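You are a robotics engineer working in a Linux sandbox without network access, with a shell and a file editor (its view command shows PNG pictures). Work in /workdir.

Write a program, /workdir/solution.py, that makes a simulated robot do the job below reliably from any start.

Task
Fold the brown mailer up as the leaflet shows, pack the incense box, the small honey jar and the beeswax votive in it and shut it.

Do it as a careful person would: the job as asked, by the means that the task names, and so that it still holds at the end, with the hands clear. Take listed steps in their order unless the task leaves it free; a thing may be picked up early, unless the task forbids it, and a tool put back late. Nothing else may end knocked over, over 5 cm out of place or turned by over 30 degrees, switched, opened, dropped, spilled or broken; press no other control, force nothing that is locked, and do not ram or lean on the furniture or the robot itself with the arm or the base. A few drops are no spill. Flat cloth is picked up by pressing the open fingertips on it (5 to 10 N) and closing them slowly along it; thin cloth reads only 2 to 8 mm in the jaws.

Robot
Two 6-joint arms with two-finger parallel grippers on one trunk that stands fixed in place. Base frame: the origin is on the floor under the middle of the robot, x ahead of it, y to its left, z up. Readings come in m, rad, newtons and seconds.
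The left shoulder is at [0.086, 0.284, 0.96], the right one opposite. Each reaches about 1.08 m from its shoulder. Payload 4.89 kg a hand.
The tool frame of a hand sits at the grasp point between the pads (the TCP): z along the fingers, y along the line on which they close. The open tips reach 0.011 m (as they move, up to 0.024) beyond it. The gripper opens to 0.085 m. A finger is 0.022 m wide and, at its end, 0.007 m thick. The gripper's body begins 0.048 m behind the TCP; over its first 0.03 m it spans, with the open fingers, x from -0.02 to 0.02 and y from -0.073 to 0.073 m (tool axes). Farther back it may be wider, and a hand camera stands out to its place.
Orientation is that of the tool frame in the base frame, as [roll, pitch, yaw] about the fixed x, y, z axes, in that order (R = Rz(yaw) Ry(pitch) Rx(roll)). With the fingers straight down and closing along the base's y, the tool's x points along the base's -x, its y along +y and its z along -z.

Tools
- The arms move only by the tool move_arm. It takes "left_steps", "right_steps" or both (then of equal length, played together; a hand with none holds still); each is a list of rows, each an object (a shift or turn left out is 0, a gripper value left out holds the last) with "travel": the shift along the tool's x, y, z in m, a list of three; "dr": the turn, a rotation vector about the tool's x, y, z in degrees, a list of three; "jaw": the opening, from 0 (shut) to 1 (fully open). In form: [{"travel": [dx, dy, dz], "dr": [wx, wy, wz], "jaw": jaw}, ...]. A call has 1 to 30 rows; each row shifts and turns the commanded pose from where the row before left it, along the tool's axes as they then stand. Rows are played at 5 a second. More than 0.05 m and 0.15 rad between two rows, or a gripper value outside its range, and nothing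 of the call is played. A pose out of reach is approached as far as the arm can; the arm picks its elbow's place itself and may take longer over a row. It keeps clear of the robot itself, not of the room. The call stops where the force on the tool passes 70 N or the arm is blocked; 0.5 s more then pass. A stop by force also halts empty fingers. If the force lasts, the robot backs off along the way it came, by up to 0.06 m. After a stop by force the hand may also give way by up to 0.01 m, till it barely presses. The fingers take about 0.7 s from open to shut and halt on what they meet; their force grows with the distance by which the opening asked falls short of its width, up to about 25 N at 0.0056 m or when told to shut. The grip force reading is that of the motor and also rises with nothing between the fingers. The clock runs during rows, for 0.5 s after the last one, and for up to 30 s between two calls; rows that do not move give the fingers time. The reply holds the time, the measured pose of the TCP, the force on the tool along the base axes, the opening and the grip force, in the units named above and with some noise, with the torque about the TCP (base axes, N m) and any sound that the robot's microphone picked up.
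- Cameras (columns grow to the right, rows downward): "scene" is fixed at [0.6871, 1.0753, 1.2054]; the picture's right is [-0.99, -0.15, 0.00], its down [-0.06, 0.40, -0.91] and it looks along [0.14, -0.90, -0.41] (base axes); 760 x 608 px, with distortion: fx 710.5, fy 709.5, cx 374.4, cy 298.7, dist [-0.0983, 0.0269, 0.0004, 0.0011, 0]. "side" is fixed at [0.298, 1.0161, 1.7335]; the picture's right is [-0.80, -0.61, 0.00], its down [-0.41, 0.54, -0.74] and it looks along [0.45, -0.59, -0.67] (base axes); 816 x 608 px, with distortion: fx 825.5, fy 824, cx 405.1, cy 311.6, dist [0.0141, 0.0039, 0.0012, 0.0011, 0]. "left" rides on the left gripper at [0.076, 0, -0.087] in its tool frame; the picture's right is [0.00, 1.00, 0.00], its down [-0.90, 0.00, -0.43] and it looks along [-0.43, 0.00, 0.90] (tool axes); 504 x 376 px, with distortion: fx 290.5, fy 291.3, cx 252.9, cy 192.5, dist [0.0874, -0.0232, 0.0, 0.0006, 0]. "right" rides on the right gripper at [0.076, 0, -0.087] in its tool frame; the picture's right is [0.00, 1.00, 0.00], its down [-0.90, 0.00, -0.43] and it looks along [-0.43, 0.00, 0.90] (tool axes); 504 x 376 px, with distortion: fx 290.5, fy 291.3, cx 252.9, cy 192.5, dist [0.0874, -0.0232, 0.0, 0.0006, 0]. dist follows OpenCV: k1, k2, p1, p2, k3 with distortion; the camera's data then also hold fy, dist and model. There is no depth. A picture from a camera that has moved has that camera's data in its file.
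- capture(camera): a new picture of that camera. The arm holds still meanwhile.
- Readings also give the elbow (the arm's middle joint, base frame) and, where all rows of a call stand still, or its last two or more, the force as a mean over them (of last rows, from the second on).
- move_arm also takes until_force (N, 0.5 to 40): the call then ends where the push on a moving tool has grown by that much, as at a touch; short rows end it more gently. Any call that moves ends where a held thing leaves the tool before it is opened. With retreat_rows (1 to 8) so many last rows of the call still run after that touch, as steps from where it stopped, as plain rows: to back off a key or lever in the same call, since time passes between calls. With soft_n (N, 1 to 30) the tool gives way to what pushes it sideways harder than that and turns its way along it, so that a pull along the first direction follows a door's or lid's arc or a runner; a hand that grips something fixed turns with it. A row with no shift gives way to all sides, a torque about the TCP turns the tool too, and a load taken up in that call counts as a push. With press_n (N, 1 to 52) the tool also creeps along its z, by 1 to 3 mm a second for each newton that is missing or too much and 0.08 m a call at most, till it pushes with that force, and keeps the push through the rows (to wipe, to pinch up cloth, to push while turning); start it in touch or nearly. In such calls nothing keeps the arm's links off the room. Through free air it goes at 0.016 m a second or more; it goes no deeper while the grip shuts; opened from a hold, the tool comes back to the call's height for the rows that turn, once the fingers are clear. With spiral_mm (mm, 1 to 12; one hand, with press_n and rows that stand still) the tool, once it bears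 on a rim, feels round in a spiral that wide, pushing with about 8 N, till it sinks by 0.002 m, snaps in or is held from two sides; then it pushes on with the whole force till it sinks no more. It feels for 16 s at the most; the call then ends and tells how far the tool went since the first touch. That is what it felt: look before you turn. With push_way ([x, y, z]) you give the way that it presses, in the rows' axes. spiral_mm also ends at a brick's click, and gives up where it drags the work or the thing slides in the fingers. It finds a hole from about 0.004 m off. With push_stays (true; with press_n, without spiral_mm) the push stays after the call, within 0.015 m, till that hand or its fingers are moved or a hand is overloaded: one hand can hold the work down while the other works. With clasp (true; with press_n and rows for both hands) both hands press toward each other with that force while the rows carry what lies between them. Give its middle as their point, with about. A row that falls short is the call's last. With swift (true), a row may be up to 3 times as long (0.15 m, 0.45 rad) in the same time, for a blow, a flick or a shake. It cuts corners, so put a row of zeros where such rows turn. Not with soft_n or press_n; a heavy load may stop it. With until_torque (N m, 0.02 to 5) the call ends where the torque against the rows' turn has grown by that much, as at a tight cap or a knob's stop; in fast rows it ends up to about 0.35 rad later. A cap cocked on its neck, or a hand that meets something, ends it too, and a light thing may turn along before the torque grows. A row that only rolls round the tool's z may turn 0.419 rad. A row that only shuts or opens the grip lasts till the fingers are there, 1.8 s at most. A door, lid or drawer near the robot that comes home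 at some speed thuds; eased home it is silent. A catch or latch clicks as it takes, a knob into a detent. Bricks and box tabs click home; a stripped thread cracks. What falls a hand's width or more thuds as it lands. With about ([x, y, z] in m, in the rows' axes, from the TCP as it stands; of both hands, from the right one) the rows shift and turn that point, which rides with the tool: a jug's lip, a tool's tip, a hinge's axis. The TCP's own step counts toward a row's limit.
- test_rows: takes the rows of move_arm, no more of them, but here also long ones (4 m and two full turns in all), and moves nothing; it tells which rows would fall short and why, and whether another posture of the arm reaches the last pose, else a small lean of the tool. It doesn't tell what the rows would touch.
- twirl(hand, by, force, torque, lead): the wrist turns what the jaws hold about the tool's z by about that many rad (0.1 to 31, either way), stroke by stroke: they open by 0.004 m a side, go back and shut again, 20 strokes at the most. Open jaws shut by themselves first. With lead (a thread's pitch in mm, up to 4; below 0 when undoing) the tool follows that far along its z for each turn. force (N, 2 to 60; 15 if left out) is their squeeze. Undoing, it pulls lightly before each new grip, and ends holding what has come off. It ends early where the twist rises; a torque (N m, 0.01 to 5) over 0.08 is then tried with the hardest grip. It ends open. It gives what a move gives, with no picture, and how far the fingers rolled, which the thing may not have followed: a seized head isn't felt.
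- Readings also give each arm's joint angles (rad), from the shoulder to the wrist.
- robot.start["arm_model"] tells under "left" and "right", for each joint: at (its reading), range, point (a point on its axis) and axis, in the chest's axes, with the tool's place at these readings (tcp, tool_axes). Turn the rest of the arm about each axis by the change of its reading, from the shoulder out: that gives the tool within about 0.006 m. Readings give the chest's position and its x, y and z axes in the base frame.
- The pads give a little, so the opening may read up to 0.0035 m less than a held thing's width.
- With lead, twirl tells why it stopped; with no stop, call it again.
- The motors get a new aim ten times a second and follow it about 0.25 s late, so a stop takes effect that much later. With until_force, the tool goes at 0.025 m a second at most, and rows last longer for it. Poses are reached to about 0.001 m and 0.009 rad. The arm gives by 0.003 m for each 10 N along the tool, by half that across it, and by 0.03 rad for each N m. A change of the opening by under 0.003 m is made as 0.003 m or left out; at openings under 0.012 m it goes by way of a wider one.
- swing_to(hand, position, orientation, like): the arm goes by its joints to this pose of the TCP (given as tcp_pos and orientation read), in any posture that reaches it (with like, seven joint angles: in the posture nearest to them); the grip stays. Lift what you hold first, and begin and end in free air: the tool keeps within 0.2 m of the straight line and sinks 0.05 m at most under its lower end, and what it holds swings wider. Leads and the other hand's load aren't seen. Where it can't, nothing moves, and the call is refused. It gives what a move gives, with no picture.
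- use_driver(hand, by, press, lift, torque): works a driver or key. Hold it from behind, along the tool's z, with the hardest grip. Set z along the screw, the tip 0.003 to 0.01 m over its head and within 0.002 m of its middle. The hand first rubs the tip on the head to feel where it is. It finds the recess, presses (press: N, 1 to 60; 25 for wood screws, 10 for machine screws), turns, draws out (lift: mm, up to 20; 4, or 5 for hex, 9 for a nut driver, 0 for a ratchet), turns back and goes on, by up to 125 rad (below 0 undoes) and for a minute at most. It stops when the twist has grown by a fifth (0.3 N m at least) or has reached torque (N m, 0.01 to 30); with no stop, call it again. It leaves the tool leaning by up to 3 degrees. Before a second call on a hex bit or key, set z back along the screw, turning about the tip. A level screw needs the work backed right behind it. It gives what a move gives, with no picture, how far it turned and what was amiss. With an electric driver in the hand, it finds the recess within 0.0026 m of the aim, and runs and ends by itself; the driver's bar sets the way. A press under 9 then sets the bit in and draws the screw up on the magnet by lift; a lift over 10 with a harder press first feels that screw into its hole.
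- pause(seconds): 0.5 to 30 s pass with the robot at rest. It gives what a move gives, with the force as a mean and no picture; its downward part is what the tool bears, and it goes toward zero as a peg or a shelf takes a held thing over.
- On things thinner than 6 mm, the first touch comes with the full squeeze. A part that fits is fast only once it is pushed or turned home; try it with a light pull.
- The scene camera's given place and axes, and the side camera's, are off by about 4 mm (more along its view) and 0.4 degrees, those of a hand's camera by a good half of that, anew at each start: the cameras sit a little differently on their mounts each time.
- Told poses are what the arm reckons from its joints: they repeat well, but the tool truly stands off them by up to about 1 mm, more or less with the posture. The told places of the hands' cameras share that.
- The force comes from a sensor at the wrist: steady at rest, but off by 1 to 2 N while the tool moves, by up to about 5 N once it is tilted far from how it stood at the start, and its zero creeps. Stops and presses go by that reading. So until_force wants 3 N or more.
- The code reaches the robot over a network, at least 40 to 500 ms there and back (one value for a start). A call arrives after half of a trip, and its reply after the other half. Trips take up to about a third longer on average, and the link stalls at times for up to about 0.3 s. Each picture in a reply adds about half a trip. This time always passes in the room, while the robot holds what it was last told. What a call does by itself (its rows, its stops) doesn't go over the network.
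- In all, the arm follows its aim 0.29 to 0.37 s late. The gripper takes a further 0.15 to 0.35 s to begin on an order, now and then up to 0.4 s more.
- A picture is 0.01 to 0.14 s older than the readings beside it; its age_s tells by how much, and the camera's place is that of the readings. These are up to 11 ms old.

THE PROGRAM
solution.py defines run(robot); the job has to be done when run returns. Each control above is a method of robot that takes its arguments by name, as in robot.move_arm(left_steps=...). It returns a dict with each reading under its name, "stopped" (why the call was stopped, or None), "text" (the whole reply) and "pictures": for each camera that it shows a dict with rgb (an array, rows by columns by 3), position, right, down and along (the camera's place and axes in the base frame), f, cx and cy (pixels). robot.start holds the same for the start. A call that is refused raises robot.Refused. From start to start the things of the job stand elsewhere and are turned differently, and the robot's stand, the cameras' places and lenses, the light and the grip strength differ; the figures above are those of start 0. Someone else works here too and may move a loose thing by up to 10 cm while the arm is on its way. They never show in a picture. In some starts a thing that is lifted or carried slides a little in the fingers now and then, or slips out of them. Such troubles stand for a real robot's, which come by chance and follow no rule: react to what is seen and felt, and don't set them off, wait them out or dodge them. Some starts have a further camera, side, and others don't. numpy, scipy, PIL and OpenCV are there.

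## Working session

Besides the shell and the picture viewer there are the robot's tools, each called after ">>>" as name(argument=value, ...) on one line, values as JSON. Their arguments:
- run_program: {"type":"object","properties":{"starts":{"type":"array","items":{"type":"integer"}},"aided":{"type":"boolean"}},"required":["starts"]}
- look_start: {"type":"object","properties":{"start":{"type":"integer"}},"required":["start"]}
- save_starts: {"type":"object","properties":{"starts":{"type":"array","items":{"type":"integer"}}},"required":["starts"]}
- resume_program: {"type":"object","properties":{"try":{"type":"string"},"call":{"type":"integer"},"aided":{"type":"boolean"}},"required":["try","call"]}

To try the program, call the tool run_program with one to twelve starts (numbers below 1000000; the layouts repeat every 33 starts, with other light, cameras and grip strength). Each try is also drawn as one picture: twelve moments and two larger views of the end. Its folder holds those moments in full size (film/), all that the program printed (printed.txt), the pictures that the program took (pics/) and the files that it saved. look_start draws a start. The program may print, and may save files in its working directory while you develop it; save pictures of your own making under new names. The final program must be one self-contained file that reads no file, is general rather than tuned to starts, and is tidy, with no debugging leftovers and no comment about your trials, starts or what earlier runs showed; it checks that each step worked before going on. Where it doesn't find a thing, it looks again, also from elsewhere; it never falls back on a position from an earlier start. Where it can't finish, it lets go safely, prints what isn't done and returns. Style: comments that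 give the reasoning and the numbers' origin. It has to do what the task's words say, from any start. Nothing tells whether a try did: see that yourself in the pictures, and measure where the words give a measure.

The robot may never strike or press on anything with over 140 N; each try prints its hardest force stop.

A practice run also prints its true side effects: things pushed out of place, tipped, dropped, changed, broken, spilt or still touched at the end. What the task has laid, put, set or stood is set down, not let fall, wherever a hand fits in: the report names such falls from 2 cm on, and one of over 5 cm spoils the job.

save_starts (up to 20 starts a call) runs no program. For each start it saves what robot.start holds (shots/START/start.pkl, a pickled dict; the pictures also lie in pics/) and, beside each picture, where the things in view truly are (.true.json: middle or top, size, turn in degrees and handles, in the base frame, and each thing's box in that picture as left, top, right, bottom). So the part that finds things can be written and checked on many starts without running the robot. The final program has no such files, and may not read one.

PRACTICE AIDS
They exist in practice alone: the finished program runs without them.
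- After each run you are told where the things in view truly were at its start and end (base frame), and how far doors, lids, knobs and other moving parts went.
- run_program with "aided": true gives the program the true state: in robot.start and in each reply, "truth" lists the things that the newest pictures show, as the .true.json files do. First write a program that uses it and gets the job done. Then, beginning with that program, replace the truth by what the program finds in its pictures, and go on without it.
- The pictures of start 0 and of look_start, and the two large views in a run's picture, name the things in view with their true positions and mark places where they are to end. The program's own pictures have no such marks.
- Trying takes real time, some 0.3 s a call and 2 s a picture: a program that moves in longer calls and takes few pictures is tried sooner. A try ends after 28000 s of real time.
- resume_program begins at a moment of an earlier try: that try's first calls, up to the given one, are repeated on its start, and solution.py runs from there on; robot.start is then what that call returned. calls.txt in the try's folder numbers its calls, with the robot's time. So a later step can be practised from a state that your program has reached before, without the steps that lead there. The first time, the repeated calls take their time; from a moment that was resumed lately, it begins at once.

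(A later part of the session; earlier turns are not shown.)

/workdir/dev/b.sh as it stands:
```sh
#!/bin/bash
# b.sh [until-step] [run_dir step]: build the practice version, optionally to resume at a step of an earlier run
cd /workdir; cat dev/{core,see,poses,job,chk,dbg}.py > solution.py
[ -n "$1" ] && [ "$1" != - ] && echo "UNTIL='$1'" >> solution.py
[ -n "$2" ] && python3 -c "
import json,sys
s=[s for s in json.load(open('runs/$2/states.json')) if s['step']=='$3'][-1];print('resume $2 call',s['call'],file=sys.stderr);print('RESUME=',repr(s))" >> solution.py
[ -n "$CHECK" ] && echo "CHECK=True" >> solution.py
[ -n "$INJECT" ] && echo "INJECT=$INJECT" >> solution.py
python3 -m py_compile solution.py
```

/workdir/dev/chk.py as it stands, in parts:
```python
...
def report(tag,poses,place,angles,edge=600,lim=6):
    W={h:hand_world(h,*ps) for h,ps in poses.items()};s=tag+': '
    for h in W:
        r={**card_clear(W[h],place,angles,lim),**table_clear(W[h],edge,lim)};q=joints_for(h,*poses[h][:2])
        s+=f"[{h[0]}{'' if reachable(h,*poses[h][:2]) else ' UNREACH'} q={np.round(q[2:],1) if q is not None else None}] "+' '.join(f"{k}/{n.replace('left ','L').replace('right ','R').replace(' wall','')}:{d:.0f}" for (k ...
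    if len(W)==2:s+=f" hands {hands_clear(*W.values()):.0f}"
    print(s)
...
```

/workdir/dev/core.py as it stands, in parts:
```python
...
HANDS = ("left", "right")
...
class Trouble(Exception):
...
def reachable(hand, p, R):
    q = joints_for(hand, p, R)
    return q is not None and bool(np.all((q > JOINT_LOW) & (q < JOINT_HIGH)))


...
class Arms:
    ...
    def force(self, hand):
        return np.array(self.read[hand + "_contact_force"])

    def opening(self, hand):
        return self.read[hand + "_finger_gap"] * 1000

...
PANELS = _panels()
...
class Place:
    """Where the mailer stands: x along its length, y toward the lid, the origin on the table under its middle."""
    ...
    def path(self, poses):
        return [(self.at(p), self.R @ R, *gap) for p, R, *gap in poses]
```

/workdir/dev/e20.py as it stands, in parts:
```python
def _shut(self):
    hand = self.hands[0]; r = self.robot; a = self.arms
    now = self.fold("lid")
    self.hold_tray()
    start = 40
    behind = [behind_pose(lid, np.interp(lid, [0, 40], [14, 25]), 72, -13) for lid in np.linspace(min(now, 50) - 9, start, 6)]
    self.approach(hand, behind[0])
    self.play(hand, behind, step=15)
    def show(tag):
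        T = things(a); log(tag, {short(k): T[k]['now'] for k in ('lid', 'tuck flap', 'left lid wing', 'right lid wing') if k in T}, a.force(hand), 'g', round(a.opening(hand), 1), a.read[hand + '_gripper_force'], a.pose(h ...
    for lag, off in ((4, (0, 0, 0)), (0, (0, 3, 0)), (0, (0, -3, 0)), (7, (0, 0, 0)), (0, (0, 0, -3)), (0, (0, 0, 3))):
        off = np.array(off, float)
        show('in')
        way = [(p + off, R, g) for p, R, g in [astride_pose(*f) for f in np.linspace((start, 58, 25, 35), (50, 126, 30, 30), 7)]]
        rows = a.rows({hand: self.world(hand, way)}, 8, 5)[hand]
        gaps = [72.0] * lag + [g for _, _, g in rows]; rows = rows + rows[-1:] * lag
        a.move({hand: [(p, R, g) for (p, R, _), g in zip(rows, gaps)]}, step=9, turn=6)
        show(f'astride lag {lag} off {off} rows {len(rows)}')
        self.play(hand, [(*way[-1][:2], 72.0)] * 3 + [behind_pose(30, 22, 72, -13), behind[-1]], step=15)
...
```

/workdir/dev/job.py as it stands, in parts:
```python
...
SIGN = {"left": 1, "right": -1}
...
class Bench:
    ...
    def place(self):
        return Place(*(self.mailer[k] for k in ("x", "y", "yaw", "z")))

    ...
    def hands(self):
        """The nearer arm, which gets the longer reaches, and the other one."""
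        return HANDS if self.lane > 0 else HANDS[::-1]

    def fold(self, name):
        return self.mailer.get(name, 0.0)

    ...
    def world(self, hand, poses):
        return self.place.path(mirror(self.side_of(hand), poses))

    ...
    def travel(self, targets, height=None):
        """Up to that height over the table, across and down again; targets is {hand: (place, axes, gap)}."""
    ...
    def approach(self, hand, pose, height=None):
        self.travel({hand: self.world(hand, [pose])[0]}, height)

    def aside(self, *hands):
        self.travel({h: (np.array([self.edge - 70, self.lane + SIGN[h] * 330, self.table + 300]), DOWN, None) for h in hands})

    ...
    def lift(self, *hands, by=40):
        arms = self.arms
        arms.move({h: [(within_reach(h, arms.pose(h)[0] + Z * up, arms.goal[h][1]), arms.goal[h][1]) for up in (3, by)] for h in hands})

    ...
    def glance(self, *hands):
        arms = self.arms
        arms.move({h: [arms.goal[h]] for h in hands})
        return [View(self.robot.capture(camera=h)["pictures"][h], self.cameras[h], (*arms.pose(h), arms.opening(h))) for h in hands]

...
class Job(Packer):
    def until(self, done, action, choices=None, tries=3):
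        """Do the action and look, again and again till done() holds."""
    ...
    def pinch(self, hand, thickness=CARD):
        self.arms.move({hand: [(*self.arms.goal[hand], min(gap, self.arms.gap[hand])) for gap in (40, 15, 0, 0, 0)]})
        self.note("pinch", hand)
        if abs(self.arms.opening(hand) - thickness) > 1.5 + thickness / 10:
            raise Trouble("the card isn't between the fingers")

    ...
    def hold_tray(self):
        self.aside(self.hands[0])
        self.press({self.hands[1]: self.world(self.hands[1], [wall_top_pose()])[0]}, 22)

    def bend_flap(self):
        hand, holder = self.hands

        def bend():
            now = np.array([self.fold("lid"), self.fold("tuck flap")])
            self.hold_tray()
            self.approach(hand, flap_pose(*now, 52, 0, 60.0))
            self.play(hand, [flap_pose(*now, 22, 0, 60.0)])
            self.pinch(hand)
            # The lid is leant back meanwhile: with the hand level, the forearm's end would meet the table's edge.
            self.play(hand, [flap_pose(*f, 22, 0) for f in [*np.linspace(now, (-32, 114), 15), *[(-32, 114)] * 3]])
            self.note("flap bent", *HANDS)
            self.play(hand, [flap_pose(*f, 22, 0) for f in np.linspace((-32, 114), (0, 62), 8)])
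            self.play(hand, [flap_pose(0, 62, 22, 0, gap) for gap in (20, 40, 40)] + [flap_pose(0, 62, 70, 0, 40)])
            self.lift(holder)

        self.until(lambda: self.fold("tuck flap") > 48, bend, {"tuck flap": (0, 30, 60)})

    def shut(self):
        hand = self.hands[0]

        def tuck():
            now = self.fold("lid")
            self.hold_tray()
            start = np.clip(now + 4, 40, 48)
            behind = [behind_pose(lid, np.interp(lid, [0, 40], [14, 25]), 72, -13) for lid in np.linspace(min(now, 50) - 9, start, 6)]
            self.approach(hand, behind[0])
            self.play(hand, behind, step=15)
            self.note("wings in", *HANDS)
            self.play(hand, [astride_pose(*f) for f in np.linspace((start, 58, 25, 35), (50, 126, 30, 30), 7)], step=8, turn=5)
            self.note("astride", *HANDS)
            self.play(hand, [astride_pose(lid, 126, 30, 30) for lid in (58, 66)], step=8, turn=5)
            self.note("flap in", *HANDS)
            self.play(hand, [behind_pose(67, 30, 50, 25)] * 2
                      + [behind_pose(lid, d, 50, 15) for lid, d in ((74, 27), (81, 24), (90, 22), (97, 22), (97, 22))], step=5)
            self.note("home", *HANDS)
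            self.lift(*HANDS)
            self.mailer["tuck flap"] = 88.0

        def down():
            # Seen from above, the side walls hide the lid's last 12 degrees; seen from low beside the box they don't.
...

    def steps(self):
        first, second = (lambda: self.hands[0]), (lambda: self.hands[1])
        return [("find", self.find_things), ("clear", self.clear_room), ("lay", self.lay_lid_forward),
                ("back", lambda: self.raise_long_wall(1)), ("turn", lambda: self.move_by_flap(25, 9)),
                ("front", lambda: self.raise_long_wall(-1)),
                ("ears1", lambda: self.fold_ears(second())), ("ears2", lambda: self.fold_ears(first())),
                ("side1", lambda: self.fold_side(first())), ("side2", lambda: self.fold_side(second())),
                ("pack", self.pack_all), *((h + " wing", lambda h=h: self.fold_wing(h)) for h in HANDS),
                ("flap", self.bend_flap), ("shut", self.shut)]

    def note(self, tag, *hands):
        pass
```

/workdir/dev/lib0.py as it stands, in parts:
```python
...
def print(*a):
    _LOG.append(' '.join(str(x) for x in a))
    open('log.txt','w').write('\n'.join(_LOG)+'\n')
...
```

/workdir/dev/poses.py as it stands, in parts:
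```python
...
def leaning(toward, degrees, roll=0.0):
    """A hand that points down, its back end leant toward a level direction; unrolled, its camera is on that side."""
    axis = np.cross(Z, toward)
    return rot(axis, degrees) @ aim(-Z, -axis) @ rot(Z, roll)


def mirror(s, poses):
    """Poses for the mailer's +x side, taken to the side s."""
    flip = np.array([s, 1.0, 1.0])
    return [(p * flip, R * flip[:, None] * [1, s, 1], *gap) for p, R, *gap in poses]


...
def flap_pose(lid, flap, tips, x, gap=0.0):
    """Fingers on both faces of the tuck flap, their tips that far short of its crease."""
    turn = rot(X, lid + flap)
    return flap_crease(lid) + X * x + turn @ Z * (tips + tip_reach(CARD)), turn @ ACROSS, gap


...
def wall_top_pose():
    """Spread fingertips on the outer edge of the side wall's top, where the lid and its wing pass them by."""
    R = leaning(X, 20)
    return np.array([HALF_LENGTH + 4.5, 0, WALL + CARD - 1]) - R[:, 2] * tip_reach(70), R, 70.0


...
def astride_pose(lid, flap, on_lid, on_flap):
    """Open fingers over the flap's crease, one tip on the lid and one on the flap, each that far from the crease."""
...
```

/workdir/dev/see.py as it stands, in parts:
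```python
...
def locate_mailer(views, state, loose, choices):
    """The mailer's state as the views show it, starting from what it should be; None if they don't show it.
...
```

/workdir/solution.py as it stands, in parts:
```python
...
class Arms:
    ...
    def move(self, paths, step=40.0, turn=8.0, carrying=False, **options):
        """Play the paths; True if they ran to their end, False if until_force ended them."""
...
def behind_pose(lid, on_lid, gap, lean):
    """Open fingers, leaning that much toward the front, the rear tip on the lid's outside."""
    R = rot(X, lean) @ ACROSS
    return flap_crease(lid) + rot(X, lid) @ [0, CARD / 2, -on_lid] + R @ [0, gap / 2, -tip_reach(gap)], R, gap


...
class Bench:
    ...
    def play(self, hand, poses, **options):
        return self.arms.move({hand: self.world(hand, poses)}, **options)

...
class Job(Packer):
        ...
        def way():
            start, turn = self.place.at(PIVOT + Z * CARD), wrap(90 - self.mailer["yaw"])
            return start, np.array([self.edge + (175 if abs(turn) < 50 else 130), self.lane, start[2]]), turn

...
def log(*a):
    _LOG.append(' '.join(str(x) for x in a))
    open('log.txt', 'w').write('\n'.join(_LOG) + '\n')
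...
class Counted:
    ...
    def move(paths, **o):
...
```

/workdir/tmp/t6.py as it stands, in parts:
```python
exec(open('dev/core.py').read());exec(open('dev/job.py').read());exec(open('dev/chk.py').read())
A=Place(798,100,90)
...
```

>>> resume_program(try="044_start17", call=410, aided=true)

```text
start 17: the program ran to its end; ended at 992 s after 12 calls; force stops 0; side effects: gift lid is still touched; gift right side is still touched; gift right roll is still touched; picture: runs/046_start17/film.png
truly, at the start (base frame, m): brown mailer middle [0.767, 0.232, 0.741], turned -101.0 degrees; incense box middle [0.854, -0.002, 0.753], turned -98.0 degrees; brown mailer inside top [0.771, 0.231, 0.743], turned -101.0 degrees; small honey jar middle [1.052, 0.387, 0.759], turned 44.0 degrees; beeswax votive middle [0.916, 0.421, 0.756], turned -16.0 degrees; brown mailer left front ear middle [0.71, 0.368, 0.741], turned to -0.0 degrees (shut 90.0, open 0.0); brown mailer right inner wall middle [0.729, 0.034, 0.741], turned to 0.0 degrees (shut 90.0, open 0.0); brown mailer right front ear middle [0.663, 0.126, 0.741], turned to -0.0 degrees (shut 90.0, open 0.0); brown mailer right wall top middle [0.735, 0.067, 0.741], turned to 0.0 degrees (shut 90.0, open 0.0); brown mailer front wall middle [0.686, 0.247, 0.741], turned to -0.0 degrees (shut 90.0, open 0.0); brown mailer right outer wall middle [0.741, 0.1, 0.741], turned to -0.0 degrees (shut 90.0, open 0.0); brown mailer left wall top middle [0.799, 0.396, 0.741], turned to 0.0 degrees (shut 90.0, open 0.0); brown mailer left outer wall middle [0.792, 0.363, 0.741], turned to -0.0 degrees (shut 90.0, open 0.0); brown mailer left inner wall middle [0.805, 0.429, 0.741], turned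 to 0.0 degrees (shut 90.0, open 0.0)
truly, at the end (base frame, m): brown mailer middle [0.69, 0.1, 0.741], turned -87.0 degrees; incense box middle [0.698, 0.041, 0.756], turned -177.0 degrees; brown mailer inside top [0.694, 0.1, 0.743], turned -87.0 degrees; small honey jar middle [0.675, 0.15, 0.762], turned 44.0 degrees; beeswax votive middle [0.709, 0.101, 0.76], turned -25.0 degrees; brown mailer right wall top middle [0.695, 0.001, 0.803], turned to 81.6 degrees (shut 90.0, open 0.0); brown mailer tuck flap middle [0.676, 0.099, 0.898], turned to 64.8 degrees (shut 90.0, open 0.0); brown mailer right lid wing middle [0.706, 0.008, 0.842], turned to 88.5 degrees (shut 90.0, open 0.0); brown mailer right outer wall middle [0.696, -0.003, 0.772], turned to 90.4 degrees (shut 90.0, open 0.0); brown mailer right inner wall middle [0.695, 0.004, 0.773], turned to 97.7 degrees (shut 90.0, open 0.0); brown mailer lid middle [0.722, 0.102, 0.85], turned to 20.6 degrees (shut 90.0, open 0.0); brown mailer right front ear middle [0.666, -0.002, 0.771], turned to 90.0 degrees (shut 90.0, open 0.0); brown mailer left lid wing middle [0.696, 0.193, 0.842], turned to 88.4 degrees (shut 90.0, open 0.0); brown mailer front wall middle [0.637, 0.097, 0.772], turned to 89.5 degrees (shut 90.0, open 0.0); brown mailer back wall middle [0.742, 0.103, 0.772], turned to 91.3 degrees (shut 90.0, open 0.0); brown mailer left wall top middle [0.684, 0.2, 0.803], turned to 82.4 degrees (shut 90.0, open 0.0)
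truly, parts that move: brown mailer left front ear turns from 90 (shut) to 0 (open) degrees: -0 at the start, -0 to -0 on the way, -0 at the end; brown mailer right inner wall turns from 90 (shut) to 0 (open) degrees: 0 at the start, 0 to 97.8 on the way, 97.7 at the end; brown mailer right front ear turns from 90 (shut) to 0 (open) degrees: -0 at the start, -0 to 90 on the way, 90 at the end; brown mailer right wall top turns from 90 (shut) to 0 (open) degrees: 0 at the start, 0 to 81.6 on the way, 81.6 at the end; brown mailer front wall turns from 90 (shut) to 0 (open) degrees: -0 at the start, -0 to 89.5 on the way, 89.5 at the end; brown mailer right outer wall turns from 90 (shut) to 0 (open) degrees: -0 at the start, -0 to 90.4 on the way, 90.4 at the end; brown mailer left wall top turns from 90 (shut) to 0 (open) degrees: 0 at the start, 0 to 82.4 on the way, 82.4 at the end; brown mailer left outer wall turns from 90 (shut) to 0 (open) degrees: -0 at the start, -0 to 89.6 on the way, 89.6 at the end
```

```bash
cd /workdir && cat runs/046_start17/log.txt | cut -c1-220
```

```text
=== shut #410
pressed #416 t=970 back=91 front=90 Linner=97 Lwing=88 lid=-4 Rfe=90 Rinner=98 Rwing=88 Router=90 Rtop=82 flap=58 | r F[-2  0 21] e[ 1 -1 10] g72.0
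in {'lid': 36.6, 'flap': 57.5, 'Lwing': 88.4, 'Rwing': 88.5} [ 2.3 -0.2  3.4] g 73.2 1.7 [0.  0.1 1.8] [696.  98. 741.]
astride lag 4 off [0. 0. 0.] rows 18 {'lid': 31.4, 'flap': 93.0, 'Lwing': 88.4, 'Rwing': 88.5} [7.9 1.2 4.2] g 59.2 26.5 [1.7 0.4 3.6] [694.  98. 741.]
in {'lid': 34.6, 'flap': 57.6, 'Lwing': 88.4, 'Rwing': 88.5} [2.4 0.4 2.4] g 73.2 1.4 [ 0.1 -0.1  2.3] [693.  99. 741.]
astride lag 0 off [0. 3. 0.] rows 14 {'lid': 30.4, 'flap': 113.6, 'Lwing': 88.4, 'Rwing': 88.5} [ 4.3  4.  10.4] g 53.5 27.1 [1.3 0.7 6.3] [692.  99. 741.]
   text: 991.7 ["left hand out of reach, approached as far as the arm can: row 1 (row 1: the arm can't take that pose from this posture; short by 0.0 m and 0.052 rad)"]
Traceback (most recent call last):
  File "solution.py", line 1786, in run
    step()
    ~~~~^^
  File "solution.py", line 1809, in _shut
    self.play(hand, [(*way[-1][:2], 72.0)] * 3 + [behind_pose(30, 22, 72, -13), behind[-1]], step=15)
    ~~~~~~~~~^^^^^^^^^^^^^^^^^^^^^^^^^^^^^^^^^^^^^^^^^^^^^^^^^^^^^^^^^^^^^^^^^^^^^^^^^^^^^^^^^^^^^^^^
  File "solution.py", line 872, in play
    return self.arms.move({hand: self.world(hand, poses)}, **options)
           ~~~~~~~~~~~~~~^^^^^^^^^^^^^^^^^^^^^^^^^^^^^^^^^^^^^^^^^^^^
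  File "solution.py", line 201, in move
    raise Trouble(f"the {h} hand ended {off:.0f} mm short")
<run_path>.Trouble: the left hand ended 15 mm short
```

```bash
cd /workdir && python3 - <<'EOF'
s=open('dev/e20.py').read()
s=s.replace("((4, (0, 0, 0)), (0, (0, 3, 0)), (0, (0, -3, 0)), (7, (0, 0, 0)), (0, (0, 0, -3)), (0, (0, 0, 3)))","((4, (0, 0, 0)),)")
s=s.replace("        self.play(hand, [(*way[-1][:2], 72.0)] * 3 + [behind_pose(30, 22, 72, -13), behind[-1]], step=15)\n","""        log(a.read['text'][:900])
        for c in ('scene', 'left', 'right', 'side'): r.r.capture(camera=c)
        for k in range(3):
            a.read.update(r.r.pause(seconds=1.0)); show('pause')
        for g in (0, 0, 58, 50, 40, 30, 30):
            a.read.update(r.r.move_arm(left_steps=[{'jaw': g / 85}] * 3)); show(f'jaw {g}')
""")
open('dev/e20.py','w').write(s)
EOF
dev/b.sh - 044_start17 shut && cat dev/e20.py >> solution.py && python3 -m py_compile solution.py
cat > dev/last4.py <<'EOF'
import cv2,glob,numpy as np,sys
d=sorted(glob.glob('/workdir/runs/'+sys.argv[1]+'*'))[-1]
fs=sorted(glob.glob(d+'/pics/*.png'))[-4:]
ims=[cv2.resize(cv2.imread(f),(760,570)) for f in fs]
while len(ims)<4: ims.append(ims[0]*0)
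cv2.imwrite('/workdir/tmp/a.png',np.vstack([np.hstack(ims[:2]),np.hstack(ims[2:])]));print([f[-14:] for f in fs])
EOF
```

```text
resume 044_start17 call 410
```

>>> resume_program(try="044_start17", call=410, aided=true)

```text
start 17: the program ran to its end; ended at 1013 s after 23 calls; force stops 0; side effects: gift lid is still touched; gift right side is still touched; gift right roll is still touched; gift flap is still touched; picture: runs/047_start17/film.png
truly, at the start (base frame, m): brown mailer middle [0.767, 0.232, 0.741], turned -101.0 degrees; incense box middle [0.854, -0.002, 0.753], turned -98.0 degrees; brown mailer inside top [0.771, 0.231, 0.743], turned -101.0 degrees; small honey jar middle [1.052, 0.387, 0.759], turned 44.0 degrees; beeswax votive middle [0.916, 0.421, 0.756], turned -16.0 degrees; brown mailer left front ear middle [0.71, 0.368, 0.741], turned to -0.0 degrees (shut 90.0, open 0.0); brown mailer right inner wall middle [0.729, 0.034, 0.741], turned to 0.0 degrees (shut 90.0, open 0.0); brown mailer right front ear middle [0.663, 0.126, 0.741], turned to -0.0 degrees (shut 90.0, open 0.0); brown mailer right wall top middle [0.735, 0.067, 0.741], turned to 0.0 degrees (shut 90.0, open 0.0); brown mailer front wall middle [0.686, 0.247, 0.741], turned to -0.0 degrees (shut 90.0, open 0.0); brown mailer right outer wall middle [0.741, 0.1, 0.741], turned to -0.0 degrees (shut 90.0, open 0.0); brown mailer left wall top middle [0.799, 0.396, 0.741], turned to 0.0 degrees (shut 90.0, open 0.0); brown mailer left outer wall middle [0.792, 0.363, 0.741], turned to -0.0 degrees (shut 90.0, open 0.0); brown mailer left inner wall middle [0.805, 0.429, 0.741], turned to 0.0 degrees (shut 90.0, open 0.0)
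truly, at the end (base frame, m): brown mailer middle [0.692, 0.098, 0.741], turned -89.0 degrees; incense box middle [0.698, 0.039, 0.756], turned -179.0 degrees; small honey jar middle [0.679, 0.149, 0.762], turned 42.0 degrees; beeswax votive middle [0.711, 0.098, 0.76], turned -27.0 degrees; brown mailer right wall top middle [0.694, -0.002, 0.803], turned to 81.5 degrees (shut 90.0, open 0.0); brown mailer tuck flap middle [0.658, 0.097, 0.888], turned to 51.3 degrees (shut 90.0, open 0.0); brown mailer right lid wing middle [0.698, 0.006, 0.832], turned to 88.5 degrees (shut 90.0, open 0.0); brown mailer right outer wall middle [0.694, -0.005, 0.772], turned to 89.9 degrees (shut 90.0, open 0.0); brown mailer right inner wall middle [0.694, 0.002, 0.774], turned to 97.8 degrees (shut 90.0, open 0.0); brown mailer lid middle [0.714, 0.099, 0.845], turned to 33.2 degrees (shut 90.0, open 0.0); brown mailer right front ear middle [0.664, -0.003, 0.771], turned to 89.5 degrees (shut 90.0, open 0.0); brown mailer left lid wing middle [0.694, 0.191, 0.832], turned to 88.4 degrees (shut 90.0, open 0.0); brown mailer front wall middle [0.639, 0.097, 0.772], turned to 89.5 degrees (shut 90.0, open 0.0); brown mailer back wall middle [0.744, 0.099, 0.772], turned to 91.3 degrees (shut 90.0, open 0.0); brown mailer left wall top middle [0.69, 0.198, 0.803], turned to 82.4 degrees (shut 90.0, open 0.0); brown mailer left inner wall middle [0.69, 0.195, 0.773], turned to 96.8 degrees (shut 90.0, open 0.0)
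truly, parts that move: brown mailer left front ear turns from 90 (shut) to 0 (open) degrees: -0 at the start, -0 to -0 on the way, -0 at the end; brown mailer right inner wall turns from 90 (shut) to 0 (open) degrees: 0 at the start, 0 to 97.8 on the way, 97.8 at the end; brown mailer right front ear turns from 90 (shut) to 0 (open) degrees: -0 at the start, -0 to 89.5 on the way, 89.5 at the end; brown mailer right wall top turns from 90 (shut) to 0 (open) degrees: 0 at the start, 0 to 81.5 on the way, 81.5 at the end; brown mailer front wall turns from 90 (shut) to 0 (open) degrees: -0 at the start, -0 to 89.5 on the way, 89.5 at the end; brown mailer right outer wall turns from 90 (shut) to 0 (open) degrees: -0 at the start, -0 to 89.9 on the way, 89.9 at the end; brown mailer left wall top turns from 90 (shut) to 0 (open) degrees: 0 at the start, 0 to 82.4 on the way, 82.4 at the end; brown mailer left outer wall turns from 90 (shut) to 0 (open) degrees: -0 at the start, -0 to 89.6 on the way, 89.6 at the end
```

```bash
cd /workdir && cat runs/047_start17/log.txt | cut -c1-220 | grep -v "^right_\|elbow\|joint"; python3 dev/last4.py 047
```

```text
=== shut #410
pressed #416 t=970 back=91 front=90 Linner=97 Lwing=88 lid=-4 Rfe=90 Rinner=98 Rwing=88 Router=90 Rtop=82 flap=58 | r F[-2  1 22] e[ 1 -1 11] g72.5
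in {'lid': 35.5, 'flap': 57.5, 'Lwing': 88.4, 'Rwing': 88.5} [2.8 0.1 2.9] g 74.0 1.8 [0.1 0.1 2.2] [695.  97. 741.]
astride lag 4 off [0. 0. 0.] rows 18 {'lid': 30.9, 'flap': 88.7, 'Lwing': 88.4, 'Rwing': 88.5} [8.7 0.4 3.2] g 59.5 26.7 [1.6 0.2 3.7] [693.  98. 741.]
clock: 981.3
left_tcp_pos: [0.6718, 0.097, 0.869]
left_orientation: [2.714, 0.003, 1.577]
left_contact_force: [8.7, 0.4, 3.2]
left_mean force: [8.75, 0.25, 3.23]
left_torque: [-0.2, -0.65, 0.41]
left_finger_gap: 0.0595
left_gripper_force: 26.7
chest position: [-0.0005, 0.0001, 0.96]
chest axes: [[1.0, 0.0, 0.0004], [0.0, 1.0, 0.0001], [-0.0004, -0.0001, 1.0]]
pause {'lid': 30.9, 'flap': 88.8, 'Lwing': 88.4, 'Rwing': 88.5} [8.5 0.3 3.3] g 59.5 26.7 [1.5 0.3 3.7] [693.  98. 741.]
pause {'lid': 30.9, 'flap': 88.8, 'Lwing': 88.4, 'Rwing': 88.5} [8.9 0.6 3.5] g 59.5 26.4 [1.5 0.3 3.7] [693.  98. 741.]
pause {'lid': 30.9, 'flap': 88.8, 'Lwing': 88.4, 'Rwing': 88.5} [8.3 0.5 3.6] g 59.5 26.6 [1.5 0.3 3.8] [693.  98. 741.]
jaw 0 {'lid': 30.9, 'flap': 88.8, 'Lwing': 88.4, 'Rwing': 88.5} [8.5 0.8 3.6] g 59.5 26.2 [1.5 0.3 3.8] [693.  98. 741.]
jaw 0 {'lid': 30.9, 'flap': 88.8, 'Lwing': 88.4, 'Rwing': 88.5} [8.3 0.4 3.7] g 59.5 26.4 [1.5 0.3 3.8] [693.  98. 741.]
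jaw 58 {'lid': 30.0, 'flap': 57.8, 'Lwing': 88.4, 'Rwing': 88.5} [1.3 2.1 1.9] g 58.5 1.4 [1.4 0.6 4.8] [692.  98. 741.]
jaw 50 {'lid': 32.9, 'flap': 52.0, 'Lwing': 88.4, 'Rwing': 88.5} [4.4 3.2 6.3] g 55.5 16.8 [3.3 0.7 7. ] [692.  98. 741.]
jaw 40 {'lid': 33.1, 'flap': 51.4, 'Lwing': 88.4, 'Rwing': 88.5} [4.1 3.  6.3] g 56.0 16.6 [3.2 0.6 7. ] [692.  98. 741.]
jaw 30 {'lid': 33.1, 'flap': 51.3, 'Lwing': 88.4, 'Rwing': 88.5} [4.1 3.2 6.1] g 56.0 16.7 [3.1 0.6 7. ] [692.  98. 741.]
jaw 30 {'lid': 33.2, 'flap': 51.3, 'Lwing': 88.4, 'Rwing': 88.5} [4.  3.2 6.4] g 56.0 15.6 [3.1 0.6 7. ] [692.  98. 741.]
=== END
['/477_scene.png', 's/478_left.png', '/479_right.png', 's/480_side.png']
```

View /workdir/tmp/a.png

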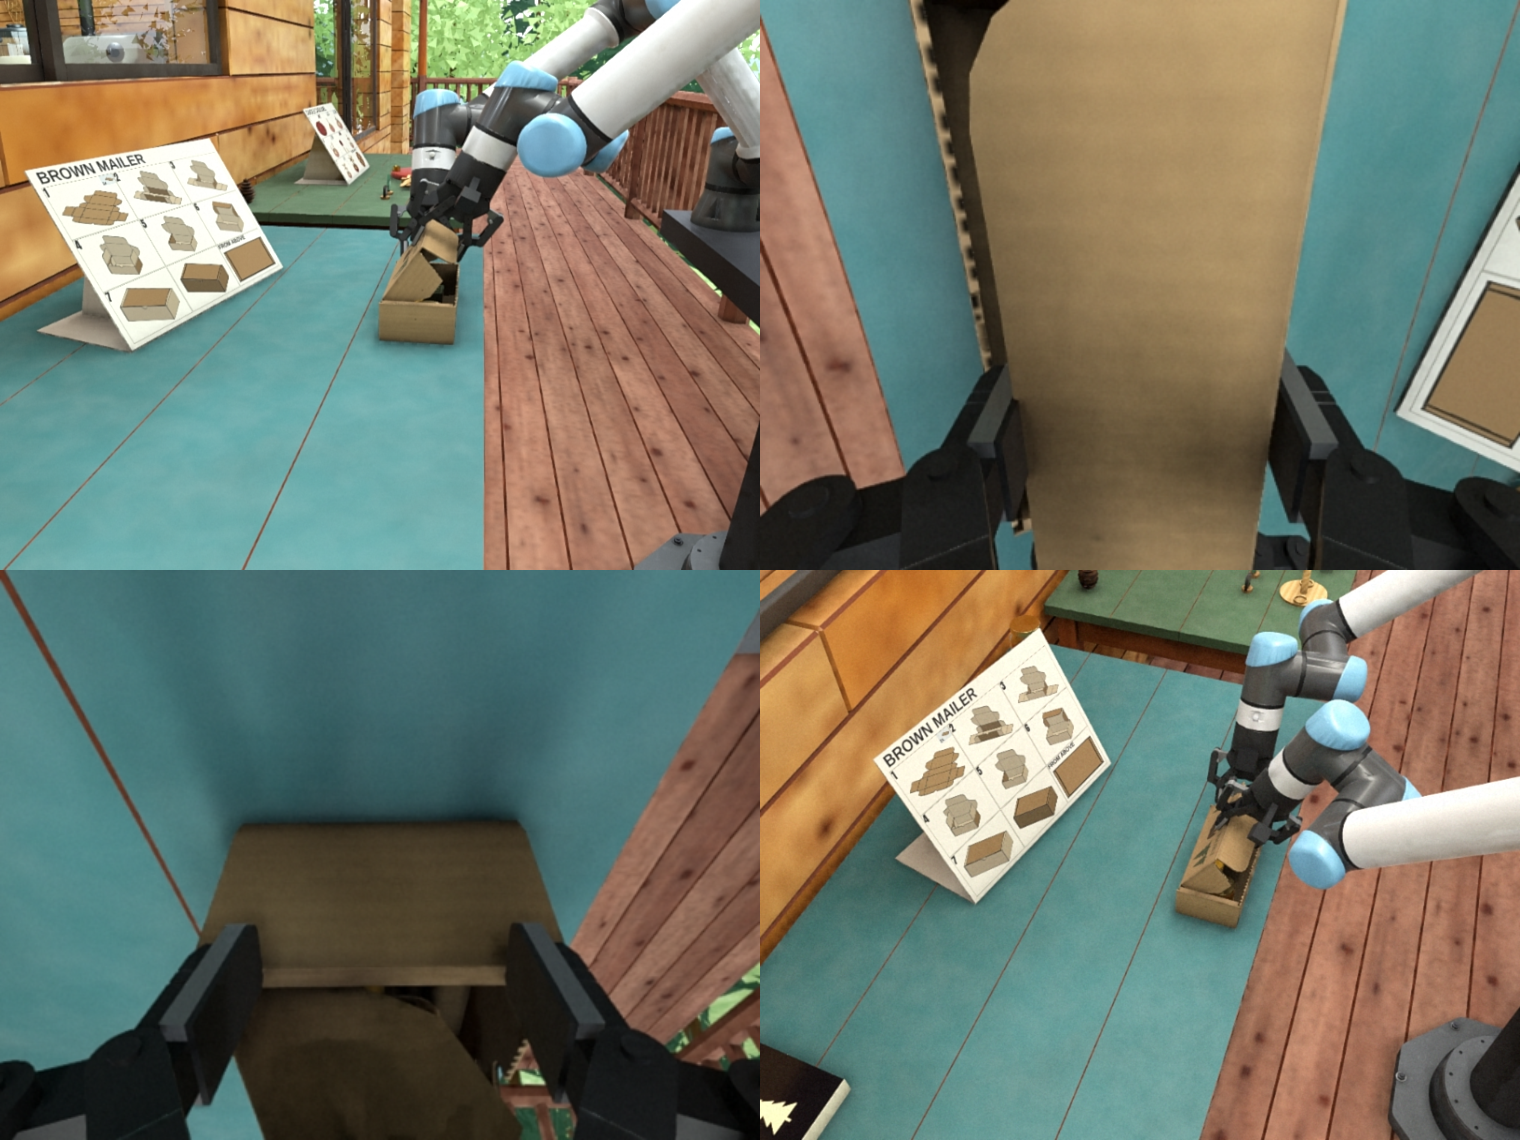

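```bash
cd /workdir && cat tmp/h.py; sed -n 1,116p dev/chk.py | grep -n "^def " ; sed -n '/^def report/,/^def draw/p' dev/chk.py; cat > tmp/t40.py <<'EOF'
exec(open('/workdir/tmp/h.py').read())
for x in (700,715,730):
  P=Place(x,100,-90,740)
  for lid in (-13,0,20,44):
    ok=[l for l in range(0,-45,-1) if reachable('left',*P.path(mirror(-1,[behind_pose(lid,np.interp(lid,[0,40],[14,25]),72,l)]))[0][:2])]
    print(x,lid,min(ok) if ok else None)
EOF
python3 tmp/t40.py
```

```text
import sys;sys.path.insert(0,'/workdir/dev')
src=''.join(open(f'/workdir/dev/{n}.py').read() for n in ('core','see','poses','job','chk'))
exec(src);from rec import load
np.set_printoptions(precision=1,suppress=True,linewidth=200)
3:def boxpts(lo,hi,d=4):
7:def bar(a,b,w,hx,d=4):
11:def cyl(a,b,r,d=8):
18:def hand_parts(gap):
30:def arm_pts(hand,p,R):
37:def hand_world(hand,p,R,gap):
42:def poly_sd(P,poly):
47:def card_clear(parts,place,angles,lim=8):
61:def table_clear(parts,edge,lim=8):
68:def hands_clear(A,B):
71:def report(tag,poses,place,angles,edge=600,lim=6):
78:def draw(poses,place,angles,views=((0,0),(90,0),(0,90)),size=420,scale=1.0,centre=(0,0,70),edge=600):
92:def coarse(gap):
101:def clear(p,R,gap,angle_sets,skip=(),lim=25,table=True,edge_y=None):
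def report(tag,poses,place,angles,edge=600,lim=6):
    W={h:hand_world(h,*ps) for h,ps in poses.items()};s=tag+': '
    for h in W:
        r={**card_clear(W[h],place,angles,lim),**table_clear(W[h],edge,lim)};q=joints_for(h,*poses[h][:2])
        s+=f"[{h[0]}{'' if reachable(h,*poses[h][:2]) else ' UNREACH'} q={np.round(q[2:],1) if q is not None else None}] "+' '.join(f"{k}/{n.replace('left ','L').replace('right ','R').replace(' wall','')}:{d:.0f}" for (k,n),d in r.items())+' '
    if len(W)==2:s+=f" hands {hands_clear(*W.values()):.0f}"
    print(s)
def draw(poses,place,angles,views=((0,0),(90,0),(0,90)),size=420,scale=1.0,centre=(0,0,70),edge=600):
700 -13 -31
700 0 -35
700 20 -41
700 44 -44
715 -13 -28
715 0 -32
715 20 -38
715 44 -44
730 -13 -25
730 0 -29
730 20 -35
730 44 -41
```

```bash
cd /workdir && cp dev/job.py dev/job_044.py && python3 - <<'EOF'
s=open('dev/job.py').read()
a=s.index("    def bend_flap(self):"); b=s.index("    def steps(self):")
new='''    def bend_flap(self):
        hand, holder = self.hands

        def bend():
            now = np.array([self.fold("lid"), min(self.fold("tuck flap"), 55)])
            # The lid is leant back meanwhile: with the hand level, the forearm's end would meet the table's edge.
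            over = (-32 - 0.4 * max(now[0], 0), 114)
            self.hold_tray()
            self.approach(hand, flap_pose(*now, 52, 0, 60.0))
            self.play(hand, [flap_pose(*now, 22, 0, 60.0)], until_force=8)
            self.play(hand, [flap_pose(*now, 22, 0, 60.0)])
            self.pinch(hand)
            self.play(hand, [flap_pose(*f, 22, 0) for f in [*np.linspace(now, over, 15), *[over] * 3]])
            self.note("flap bent", *HANDS)
            self.play(hand, [flap_pose(*f, 22, 0) for f in np.linspace(over, (0, 62), 8)])
            self.play(hand, [flap_pose(0, 62, 22, 0, gap) for gap in (20, 40, 40)] + [flap_pose(0, 62, 70, 0, 40)])
            self.lift(holder)

        self.until(lambda: self.fold("tuck flap") > 48 and self.fold("lid") < 30, bend, {"lid": (48, 20, 0), "tuck flap": (0, 30, 60)})

    def tuck_flap(self):
        arms, hand = self.arms, self.hands[0]
        behind = [behind_pose(lid, np.interp(lid, [0, 40], [14, 25]), 72, np.interp(lid, [0, 44], [-13, -24]))
                  for lid in np.linspace(self.fold("lid") - 9, 44, 6)]
        self.approach(hand, behind[0])
        # The jaws narrow while the front tip is still above the flap: past its edge, they would squeeze it edge to edge.
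        self.play(hand, behind + [behind_pose(44, 25, gap, -24) for gap in (62, 52, 52, 52, 52)], step=15)
        self.note("wings in", *HANDS)
        self.play(hand, [astride_pose(*f) for f in np.linspace((44, 58, 25, 30), (50, 126, 30, 30), 7)], step=8, turn=5)
        self.note("astride", *HANDS)
        if arms.opening(hand) > 38:
            raise Trouble("the flap didn't fold under the lid")
        before = arms.force(hand)[2]
        self.play(hand, [astride_pose(lid, 126, 30, 30) for lid in (58, 66)], step=8, turn=5)
        self.note("flap in", *HANDS)
        if arms.force(hand)[2] > before + 7:
            raise Trouble("the flap didn't go in behind the front wall")

    def shut(self):
        hand = self.hands[0]

        def close():
            if self.fold("lid") < 65 and (self.fold("lid") > 34 or self.fold("tuck flap") < 48):
                self.bend_flap()
            self.hold_tray()
            if self.fold("lid") < 65:
                self.tuck_flap()
            else:
                self.approach(hand, behind_pose(60, 30, 50, 25))
            self.play(hand, [behind_pose(67, 30, 50, 25)] * 2
                      + [behind_pose(lid, d, 50, 15) for lid, d in ((74, 27), (81, 24), (90, 22), (97, 22), (97, 22))], step=5)
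            self.note("home", *HANDS)
            self.lift(*HANDS)

        def down():
            # Seen from above, the side walls hide the lid's last 12 degrees; seen from low beside the box they don't.
            self.travel({h: (self.place.origin + [0, SIGN[h] * 200, 190], leaning(Y * SIGN[h], 30), 85.0) for h in HANDS})
            state = locate_mailer(self.glance(*HANDS), self.mailer, {}, {"lid": (70, 80, 90)})
            self.note(f"low look {state and state['lid']}")
            self.aside(*HANDS)
            return state is not None and state["lid"] > 84

        self.until(lambda: self.fold("lid") > 65 and down(), close, {"lid": (0, 25, 48, 70, 90), "tuck flap": (35, 58, 88)}, tries=5)

'''
s=s[:a]+new+s[b:]
s=s.replace("""            self.play(hand, [flap_pose(*now, 22, 0, 60.0)], until_force=8)
""","")
open('dev/job.py','w').write(s)
EOF
cat > tmp/t41.py <<'EOF'
exec(open('/workdir/tmp/h.py').read())
base={n:90.0 for n in PANELS if n not in('base','lid','tuck flap')}
for x in (700,722):
  P=Place(x,100,-90,740)
  for now in ((48,55),(48,37),(36,55),(60,55)):
    now=np.array(now,float); over=(-32-0.4*now[0],114)
    for f,t,g in [(now,52,60),(now,22,60)]+[(f,22,3) for f in np.linspace(now,over,5)[1:]]:
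        pose=P.path(mirror(-1,[flap_pose(*f,t,0,g)]))[0]
        hold=P.path(mirror(1,[wall_top_pose()]))[0]
        report(f"{x} {f} {t}",{'left':pose,'right':hold},P,{**base,'lid':f[0],'tuck flap':f[1]},598,25)
EOF
python3 tmp/t41.py | sed 's/\[r.*hands/ hands/' | cut -c1-200
```

```text
700 [48. 55.] 52: [l UNREACH q=[ 1.8  4.9  2.1 -1.7]]   hands 93
700 [48. 55.] 22: [l UNREACH q=[ 1.7  4.8  2.  -1.7]] f-/front:17 knuckle/front:24  hands 89
700 [23.2 69.8] 22: [l q=[ 1.8  4.5  2.  -1.6]] f+/lid:21 f+/tuck flap:-0 f-/lid:21 f-/tuck flap:-0 knuckle/tuck flap:6  hands 79
700 [-1.6 84.5] 22: [l q=[ 1.8  4.2  2.  -1.5]] f+/lid:21 f+/tuck flap:-0 f-/lid:21 f-/tuck flap:0 knuckle/tuck flap:6  hands 65
700 [-26.4  99.2] 22: [l q=[ 1.8  3.9  1.9 -1.5]] f+/lid:20 f+/tuck flap:-0 f-/lid:19 f-/tuck flap:-0 knuckle/tuck flap:6  hands 37
700 [-51.2 114. ] 22: [l q=[ 1.7  3.6  1.9 -1.4]] f+/lid:19 f+/tuck flap:-0 f-/lid:15 f-/tuck flap:-0 knuckle/tuck flap:6  hands 36
700 [48. 37.] 52: [l q=[ 2.   4.5  2.1 -1.5]]   hands 99
700 [48. 37.] 22: [l q=[ 1.9  4.4  2.  -1.5]]   hands 85
700 [23.2 56.2] 22: [l q=[ 1.9  4.2  2.  -1.5]] f+/lid:21 f+/tuck flap:-0 f-/lid:21 f-/tuck flap:-0 knuckle/tuck flap:6  hands 78
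700 [-1.6 75.5] 22: [l q=[ 1.9  4.   1.9 -1.5]] f+/lid:21 f+/tuck flap:-0 f-/lid:21 f-/tuck flap:-0 knuckle/tuck flap:6  hands 65
700 [-26.4  94.8] 22: [l q=[ 1.8  3.8  1.9 -1.4]] f+/lid:21 f+/tuck flap:-0 f-/lid:20 f-/tuck flap:-0 knuckle/tuck flap:6  hands 38
700 [-51.2 114. ] 22: [l q=[ 1.7  3.6  1.9 -1.4]] f+/lid:19 f+/tuck flap:-0 f-/lid:15 f-/tuck flap:-0 knuckle/tuck flap:6  hands 36
700 [36. 55.] 52: [l q=[ 1.9  4.6  2.1 -1.6]]   hands 92
700 [36. 55.] 22: [l q=[ 1.9  4.5  2.  -1.6]]   hands 81
700 [15.4 69.8] 22: [l q=[ 1.9  4.3  2.  -1.5]] f+/lid:21 f+/tuck flap:-0 f-/lid:21 f-/tuck flap:-0 knuckle/tuck flap:6  hands 74
700 [-5.2 84.5] 22: [l q=[ 1.8  4.1  2.  -1.5]] f+/lid:21 f+/tuck flap:-0 f-/lid:21 f-/tuck flap:-0 knuckle/tuck flap:6  hands 59
700 [-25.8  99.2] 22: [l q=[ 1.8  3.9  1.9 -1.5]] f+/lid:20 f+/tuck flap:-0 f-/lid:19 f-/tuck flap:-0 knuckle/tuck flap:6  hands 38
700 [-46.4 114. ] 22: [l q=[ 1.7  3.7  1.9 -1.4]] f+/lid:19 f+/tuck flap:-0 f-/lid:15 f-/tuck flap:-0 knuckle/tuck flap:6  hands 35
700 [60. 55.] 52: [l UNREACH q=[ 1.6 -1.2  2.  -1.8]] f-/front:17 knuckle/table:14  hands 94
700 [60. 55.] 22: [l UNREACH q=[ 1.5 -1.3  2.  -1.8]] f-/front:1 knuckle/front:21 knuckle/table:8  hands 87
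700 [31.  69.8] 22: [l q=[ 1.7  4.7  2.  -1.7]] f+/lid:21 f+/tuck flap:-0 f-/lid:21 f-/tuck flap:-0 knuckle/tuck flap:6  hands 82
700 [ 2.  84.5] 22: [l q=[ 1.8  4.3  2.  -1.5]] f+/lid:21 f+/tuck flap:-0 f-/lid:21 f-/tuck flap:-0 knuckle/tuck flap:6  hands 70
700 [-27.   99.2] 22: [l q=[ 1.8  3.9  1.9 -1.5]] f+/lid:20 f+/tuck flap:-0 f-/lid:19 f-/tuck flap:-0 knuckle/tuck flap:6  hands 37
700 [-56. 114.] 22: [l q=[ 1.7  3.5  1.8 -1.4]] f+/lid:19 f+/tuck flap:-0 f-/lid:15 f-/tuck flap:0 knuckle/tuck flap:6  hands 36
722 [48. 55.] 52: [l UNREACH q=[ 1.7  4.8  2.  -1.7]]   hands 93
722 [48. 55.] 22: [l UNREACH q=[ 1.7  4.8  2.  -1.7]] f-/front:17 knuckle/front:24  hands 89
722 [23.2 69.8] 22: [l q=[ 1.8  4.5  2.  -1.6]] f+/lid:21 f+/tuck flap:-0 f-/lid:21 f-/tuck flap:-0 knuckle/tuck flap:6  hands 79
722 [-1.6 84.5] 22: [l q=[ 1.8  4.2  2.  -1.5]] f+/lid:21 f+/tuck flap:-0 f-/lid:21 f-/tuck flap:0 knuckle/tuck flap:6  hands 65
722 [-26.4  99.2] 22: [l q=[ 1.7  3.9  1.9 -1.5]] f+/lid:20 f+/tuck flap:-0 f-/lid:19 f-/tuck flap:-0 knuckle/tuck flap:6  hands 37
722 [-51.2 114. ] 22: [l q=[ 1.6  3.6  1.9 -1.4]] f+/lid:19 f+/tuck flap:-0 f-/lid:15 f-/tuck flap:-0 knuckle/tuck flap:6  hands 36
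722 [48. 37.] 52: [l q=[ 2.   4.4  2.1 -1.5]]   hands 99
722 [48. 37.] 22: [l q=[ 1.9  4.4  2.  -1.5]]   hands 85
722 [23.2 56.2] 22: [l q=[ 1.9  4.2  2.  -1.5]] f+/lid:21 f+/tuck flap:-0 f-/lid:21 f-/tuck flap:-0 knuckle/tuck flap:6  hands 78
722 [-1.6 75.5] 22: [l q=[ 1.8  3.9  1.9 -1.5]] f+/lid:21 f+/tuck flap:-0 f-/lid:21 f-/tuck flap:-0 knuckle/tuck flap:6  hands 65
722 [-26.4  94.8] 22: [l q=[ 1.7  3.7  1.9 -1.4]] f+/lid:21 f+/tuck flap:-0 f-/lid:20 f-/tuck flap:-0 knuckle/tuck flap:6  hands 38
722 [-51.2 114. ] 22: [l q=[ 1.6  3.6  1.9 -1.4]] f+/lid:19 f+/tuck flap:-0 f-/lid:15 f-/tuck flap:-0 knuckle/tuck flap:6  hands 36
722 [36. 55.] 52: [l q=[ 1.9  4.5  2.  -1.6]]   hands 92
722 [36. 55.] 22: [l q=[ 1.8  4.5  2.  -1.6]]   hands 81
722 [15.4 69.8] 22: [l q=[ 1.8  4.3  2.  -1.5]] f+/lid:21 f+/tuck flap:-0 f-/lid:21 f-/tuck flap:-0 knuckle/tuck flap:6  hands 74
722 [-5.2 84.5] 22: [l q=[ 1.8  4.1  1.9 -1.5]] f+/lid:21 f+/tuck flap:-0 f-/lid:21 f-/tuck flap:-0 knuckle/tuck flap:6  hands 59
722 [-25.8  99.2] 22: [l q=[ 1.7  3.9  1.9 -1.5]] f+/lid:20 f+/tuck flap:-0 f-/lid:19 f-/tuck flap:-0 knuckle/tuck flap:6  hands 38
722 [-46.4 114. ] 22: [l q=[ 1.6  3.7  1.9 -1.4]] f+/lid:19 f+/tuck flap:-0 f-/lid:15 f-/tuck flap:-0 knuckle/tuck flap:6  hands 35
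722 [60. 55.] 52: [l UNREACH q=[ 1.5 -1.3  2.  -1.8]] f-/front:17 knuckle/table:1  hands 94
722 [60. 55.] 22: [l UNREACH q=[ 1.5 -1.3  2.  -1.8]] f-/front:1 knuckle/front:21 knuckle/table:-3 arm/table:14  hands 87
722 [31.  69.8] 22: [l q=[ 1.7  4.7  2.  -1.7]] f+/lid:21 f+/tuck flap:-0 f-/lid:21 f-/tuck flap:-0 knuckle/tuck flap:6 arm/table:24  hands 82
722 [ 2.  84.5] 22: [l q=[ 1.7  4.3  2.  -1.5]] f+/lid:21 f+/tuck flap:-0 f-/lid:21 f-/tuck flap:-0 knuckle/tuck flap:6  hands 70
722 [-27.   99.2] 22: [l q=[ 1.7  3.8  1.9 -1.5]] f+/lid:20 f+/tuck flap:-0 f-/lid:19 f-/tuck flap:-0 knuckle/tuck flap:6  hands 37
722 [-56. 114.] 22: [l q=[ 1.6  3.5  1.8 -1.4]] f+/lid:19 f+/tuck flap:-0 f-/lid:15 f-/tuck flap:0 knuckle/tuck flap:6  hands 36
```

```bash
cd /workdir && python3 - <<'EOF'
s=open('dev/job.py').read()
s=s.replace("""now = np.array([self.fold("lid"), min(self.fold("tuck flap"), 55)])""","""now = np.array([self.fold("lid"), min(self.fold("tuck flap"), 55, 85 - self.fold("lid"))])""")
open('dev/job.py','w').write(s)
EOF
cat > dev/e21.py <<'EOF'
_CASES = [(5, (0, 0, 0), 0), (4, (0, 4, 0), 0), (0, (0, -3, 0), 0), (0, (0, 0, 0), 1)]
def _tuck(self, _t=Job.tuck_flap):
    a = self.arms; hand = self.hands[0]
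    if not _CASES: return _t(self)
    lag, off, crush = _CASES.pop(0); log('CASE', lag, off, crush); count = [0]
    def play(h, poses, **o):
        count[0] += 1
        if count[0] == 2 and crush: raise KeyError
        if count[0] == 3: raise Trouble('undo')
        rows = a.rows({h: self.world(h, [(p + off, R, g) for p, R, g in poses])}, o.get('step', 40), o.get('turn', 8))[h]
        gaps = [a.gap[h]] * lag + [g for _, _, g in rows]; rows = rows + rows[-1:] * lag
        a.move({h: [(p, R, g) for (p, R, _), g in zip(rows, gaps)]}, step=20, turn=8.5)
    self.play = play
    try: _t(self)
    except KeyError: pass
    finally: del self.play
Job.tuck_flap = _tuck
_u = Job.until
Job.until = lambda self, d, a, c=None, tries=3: _u(self, d, a, c, 7 if tries == 5 else tries)
EOF
dev/b.sh - 044_start17 shut && cat dev/e21.py >> solution.py && python3 -m py_compile solution.py
```

```text
resume 044_start17 call 410
```

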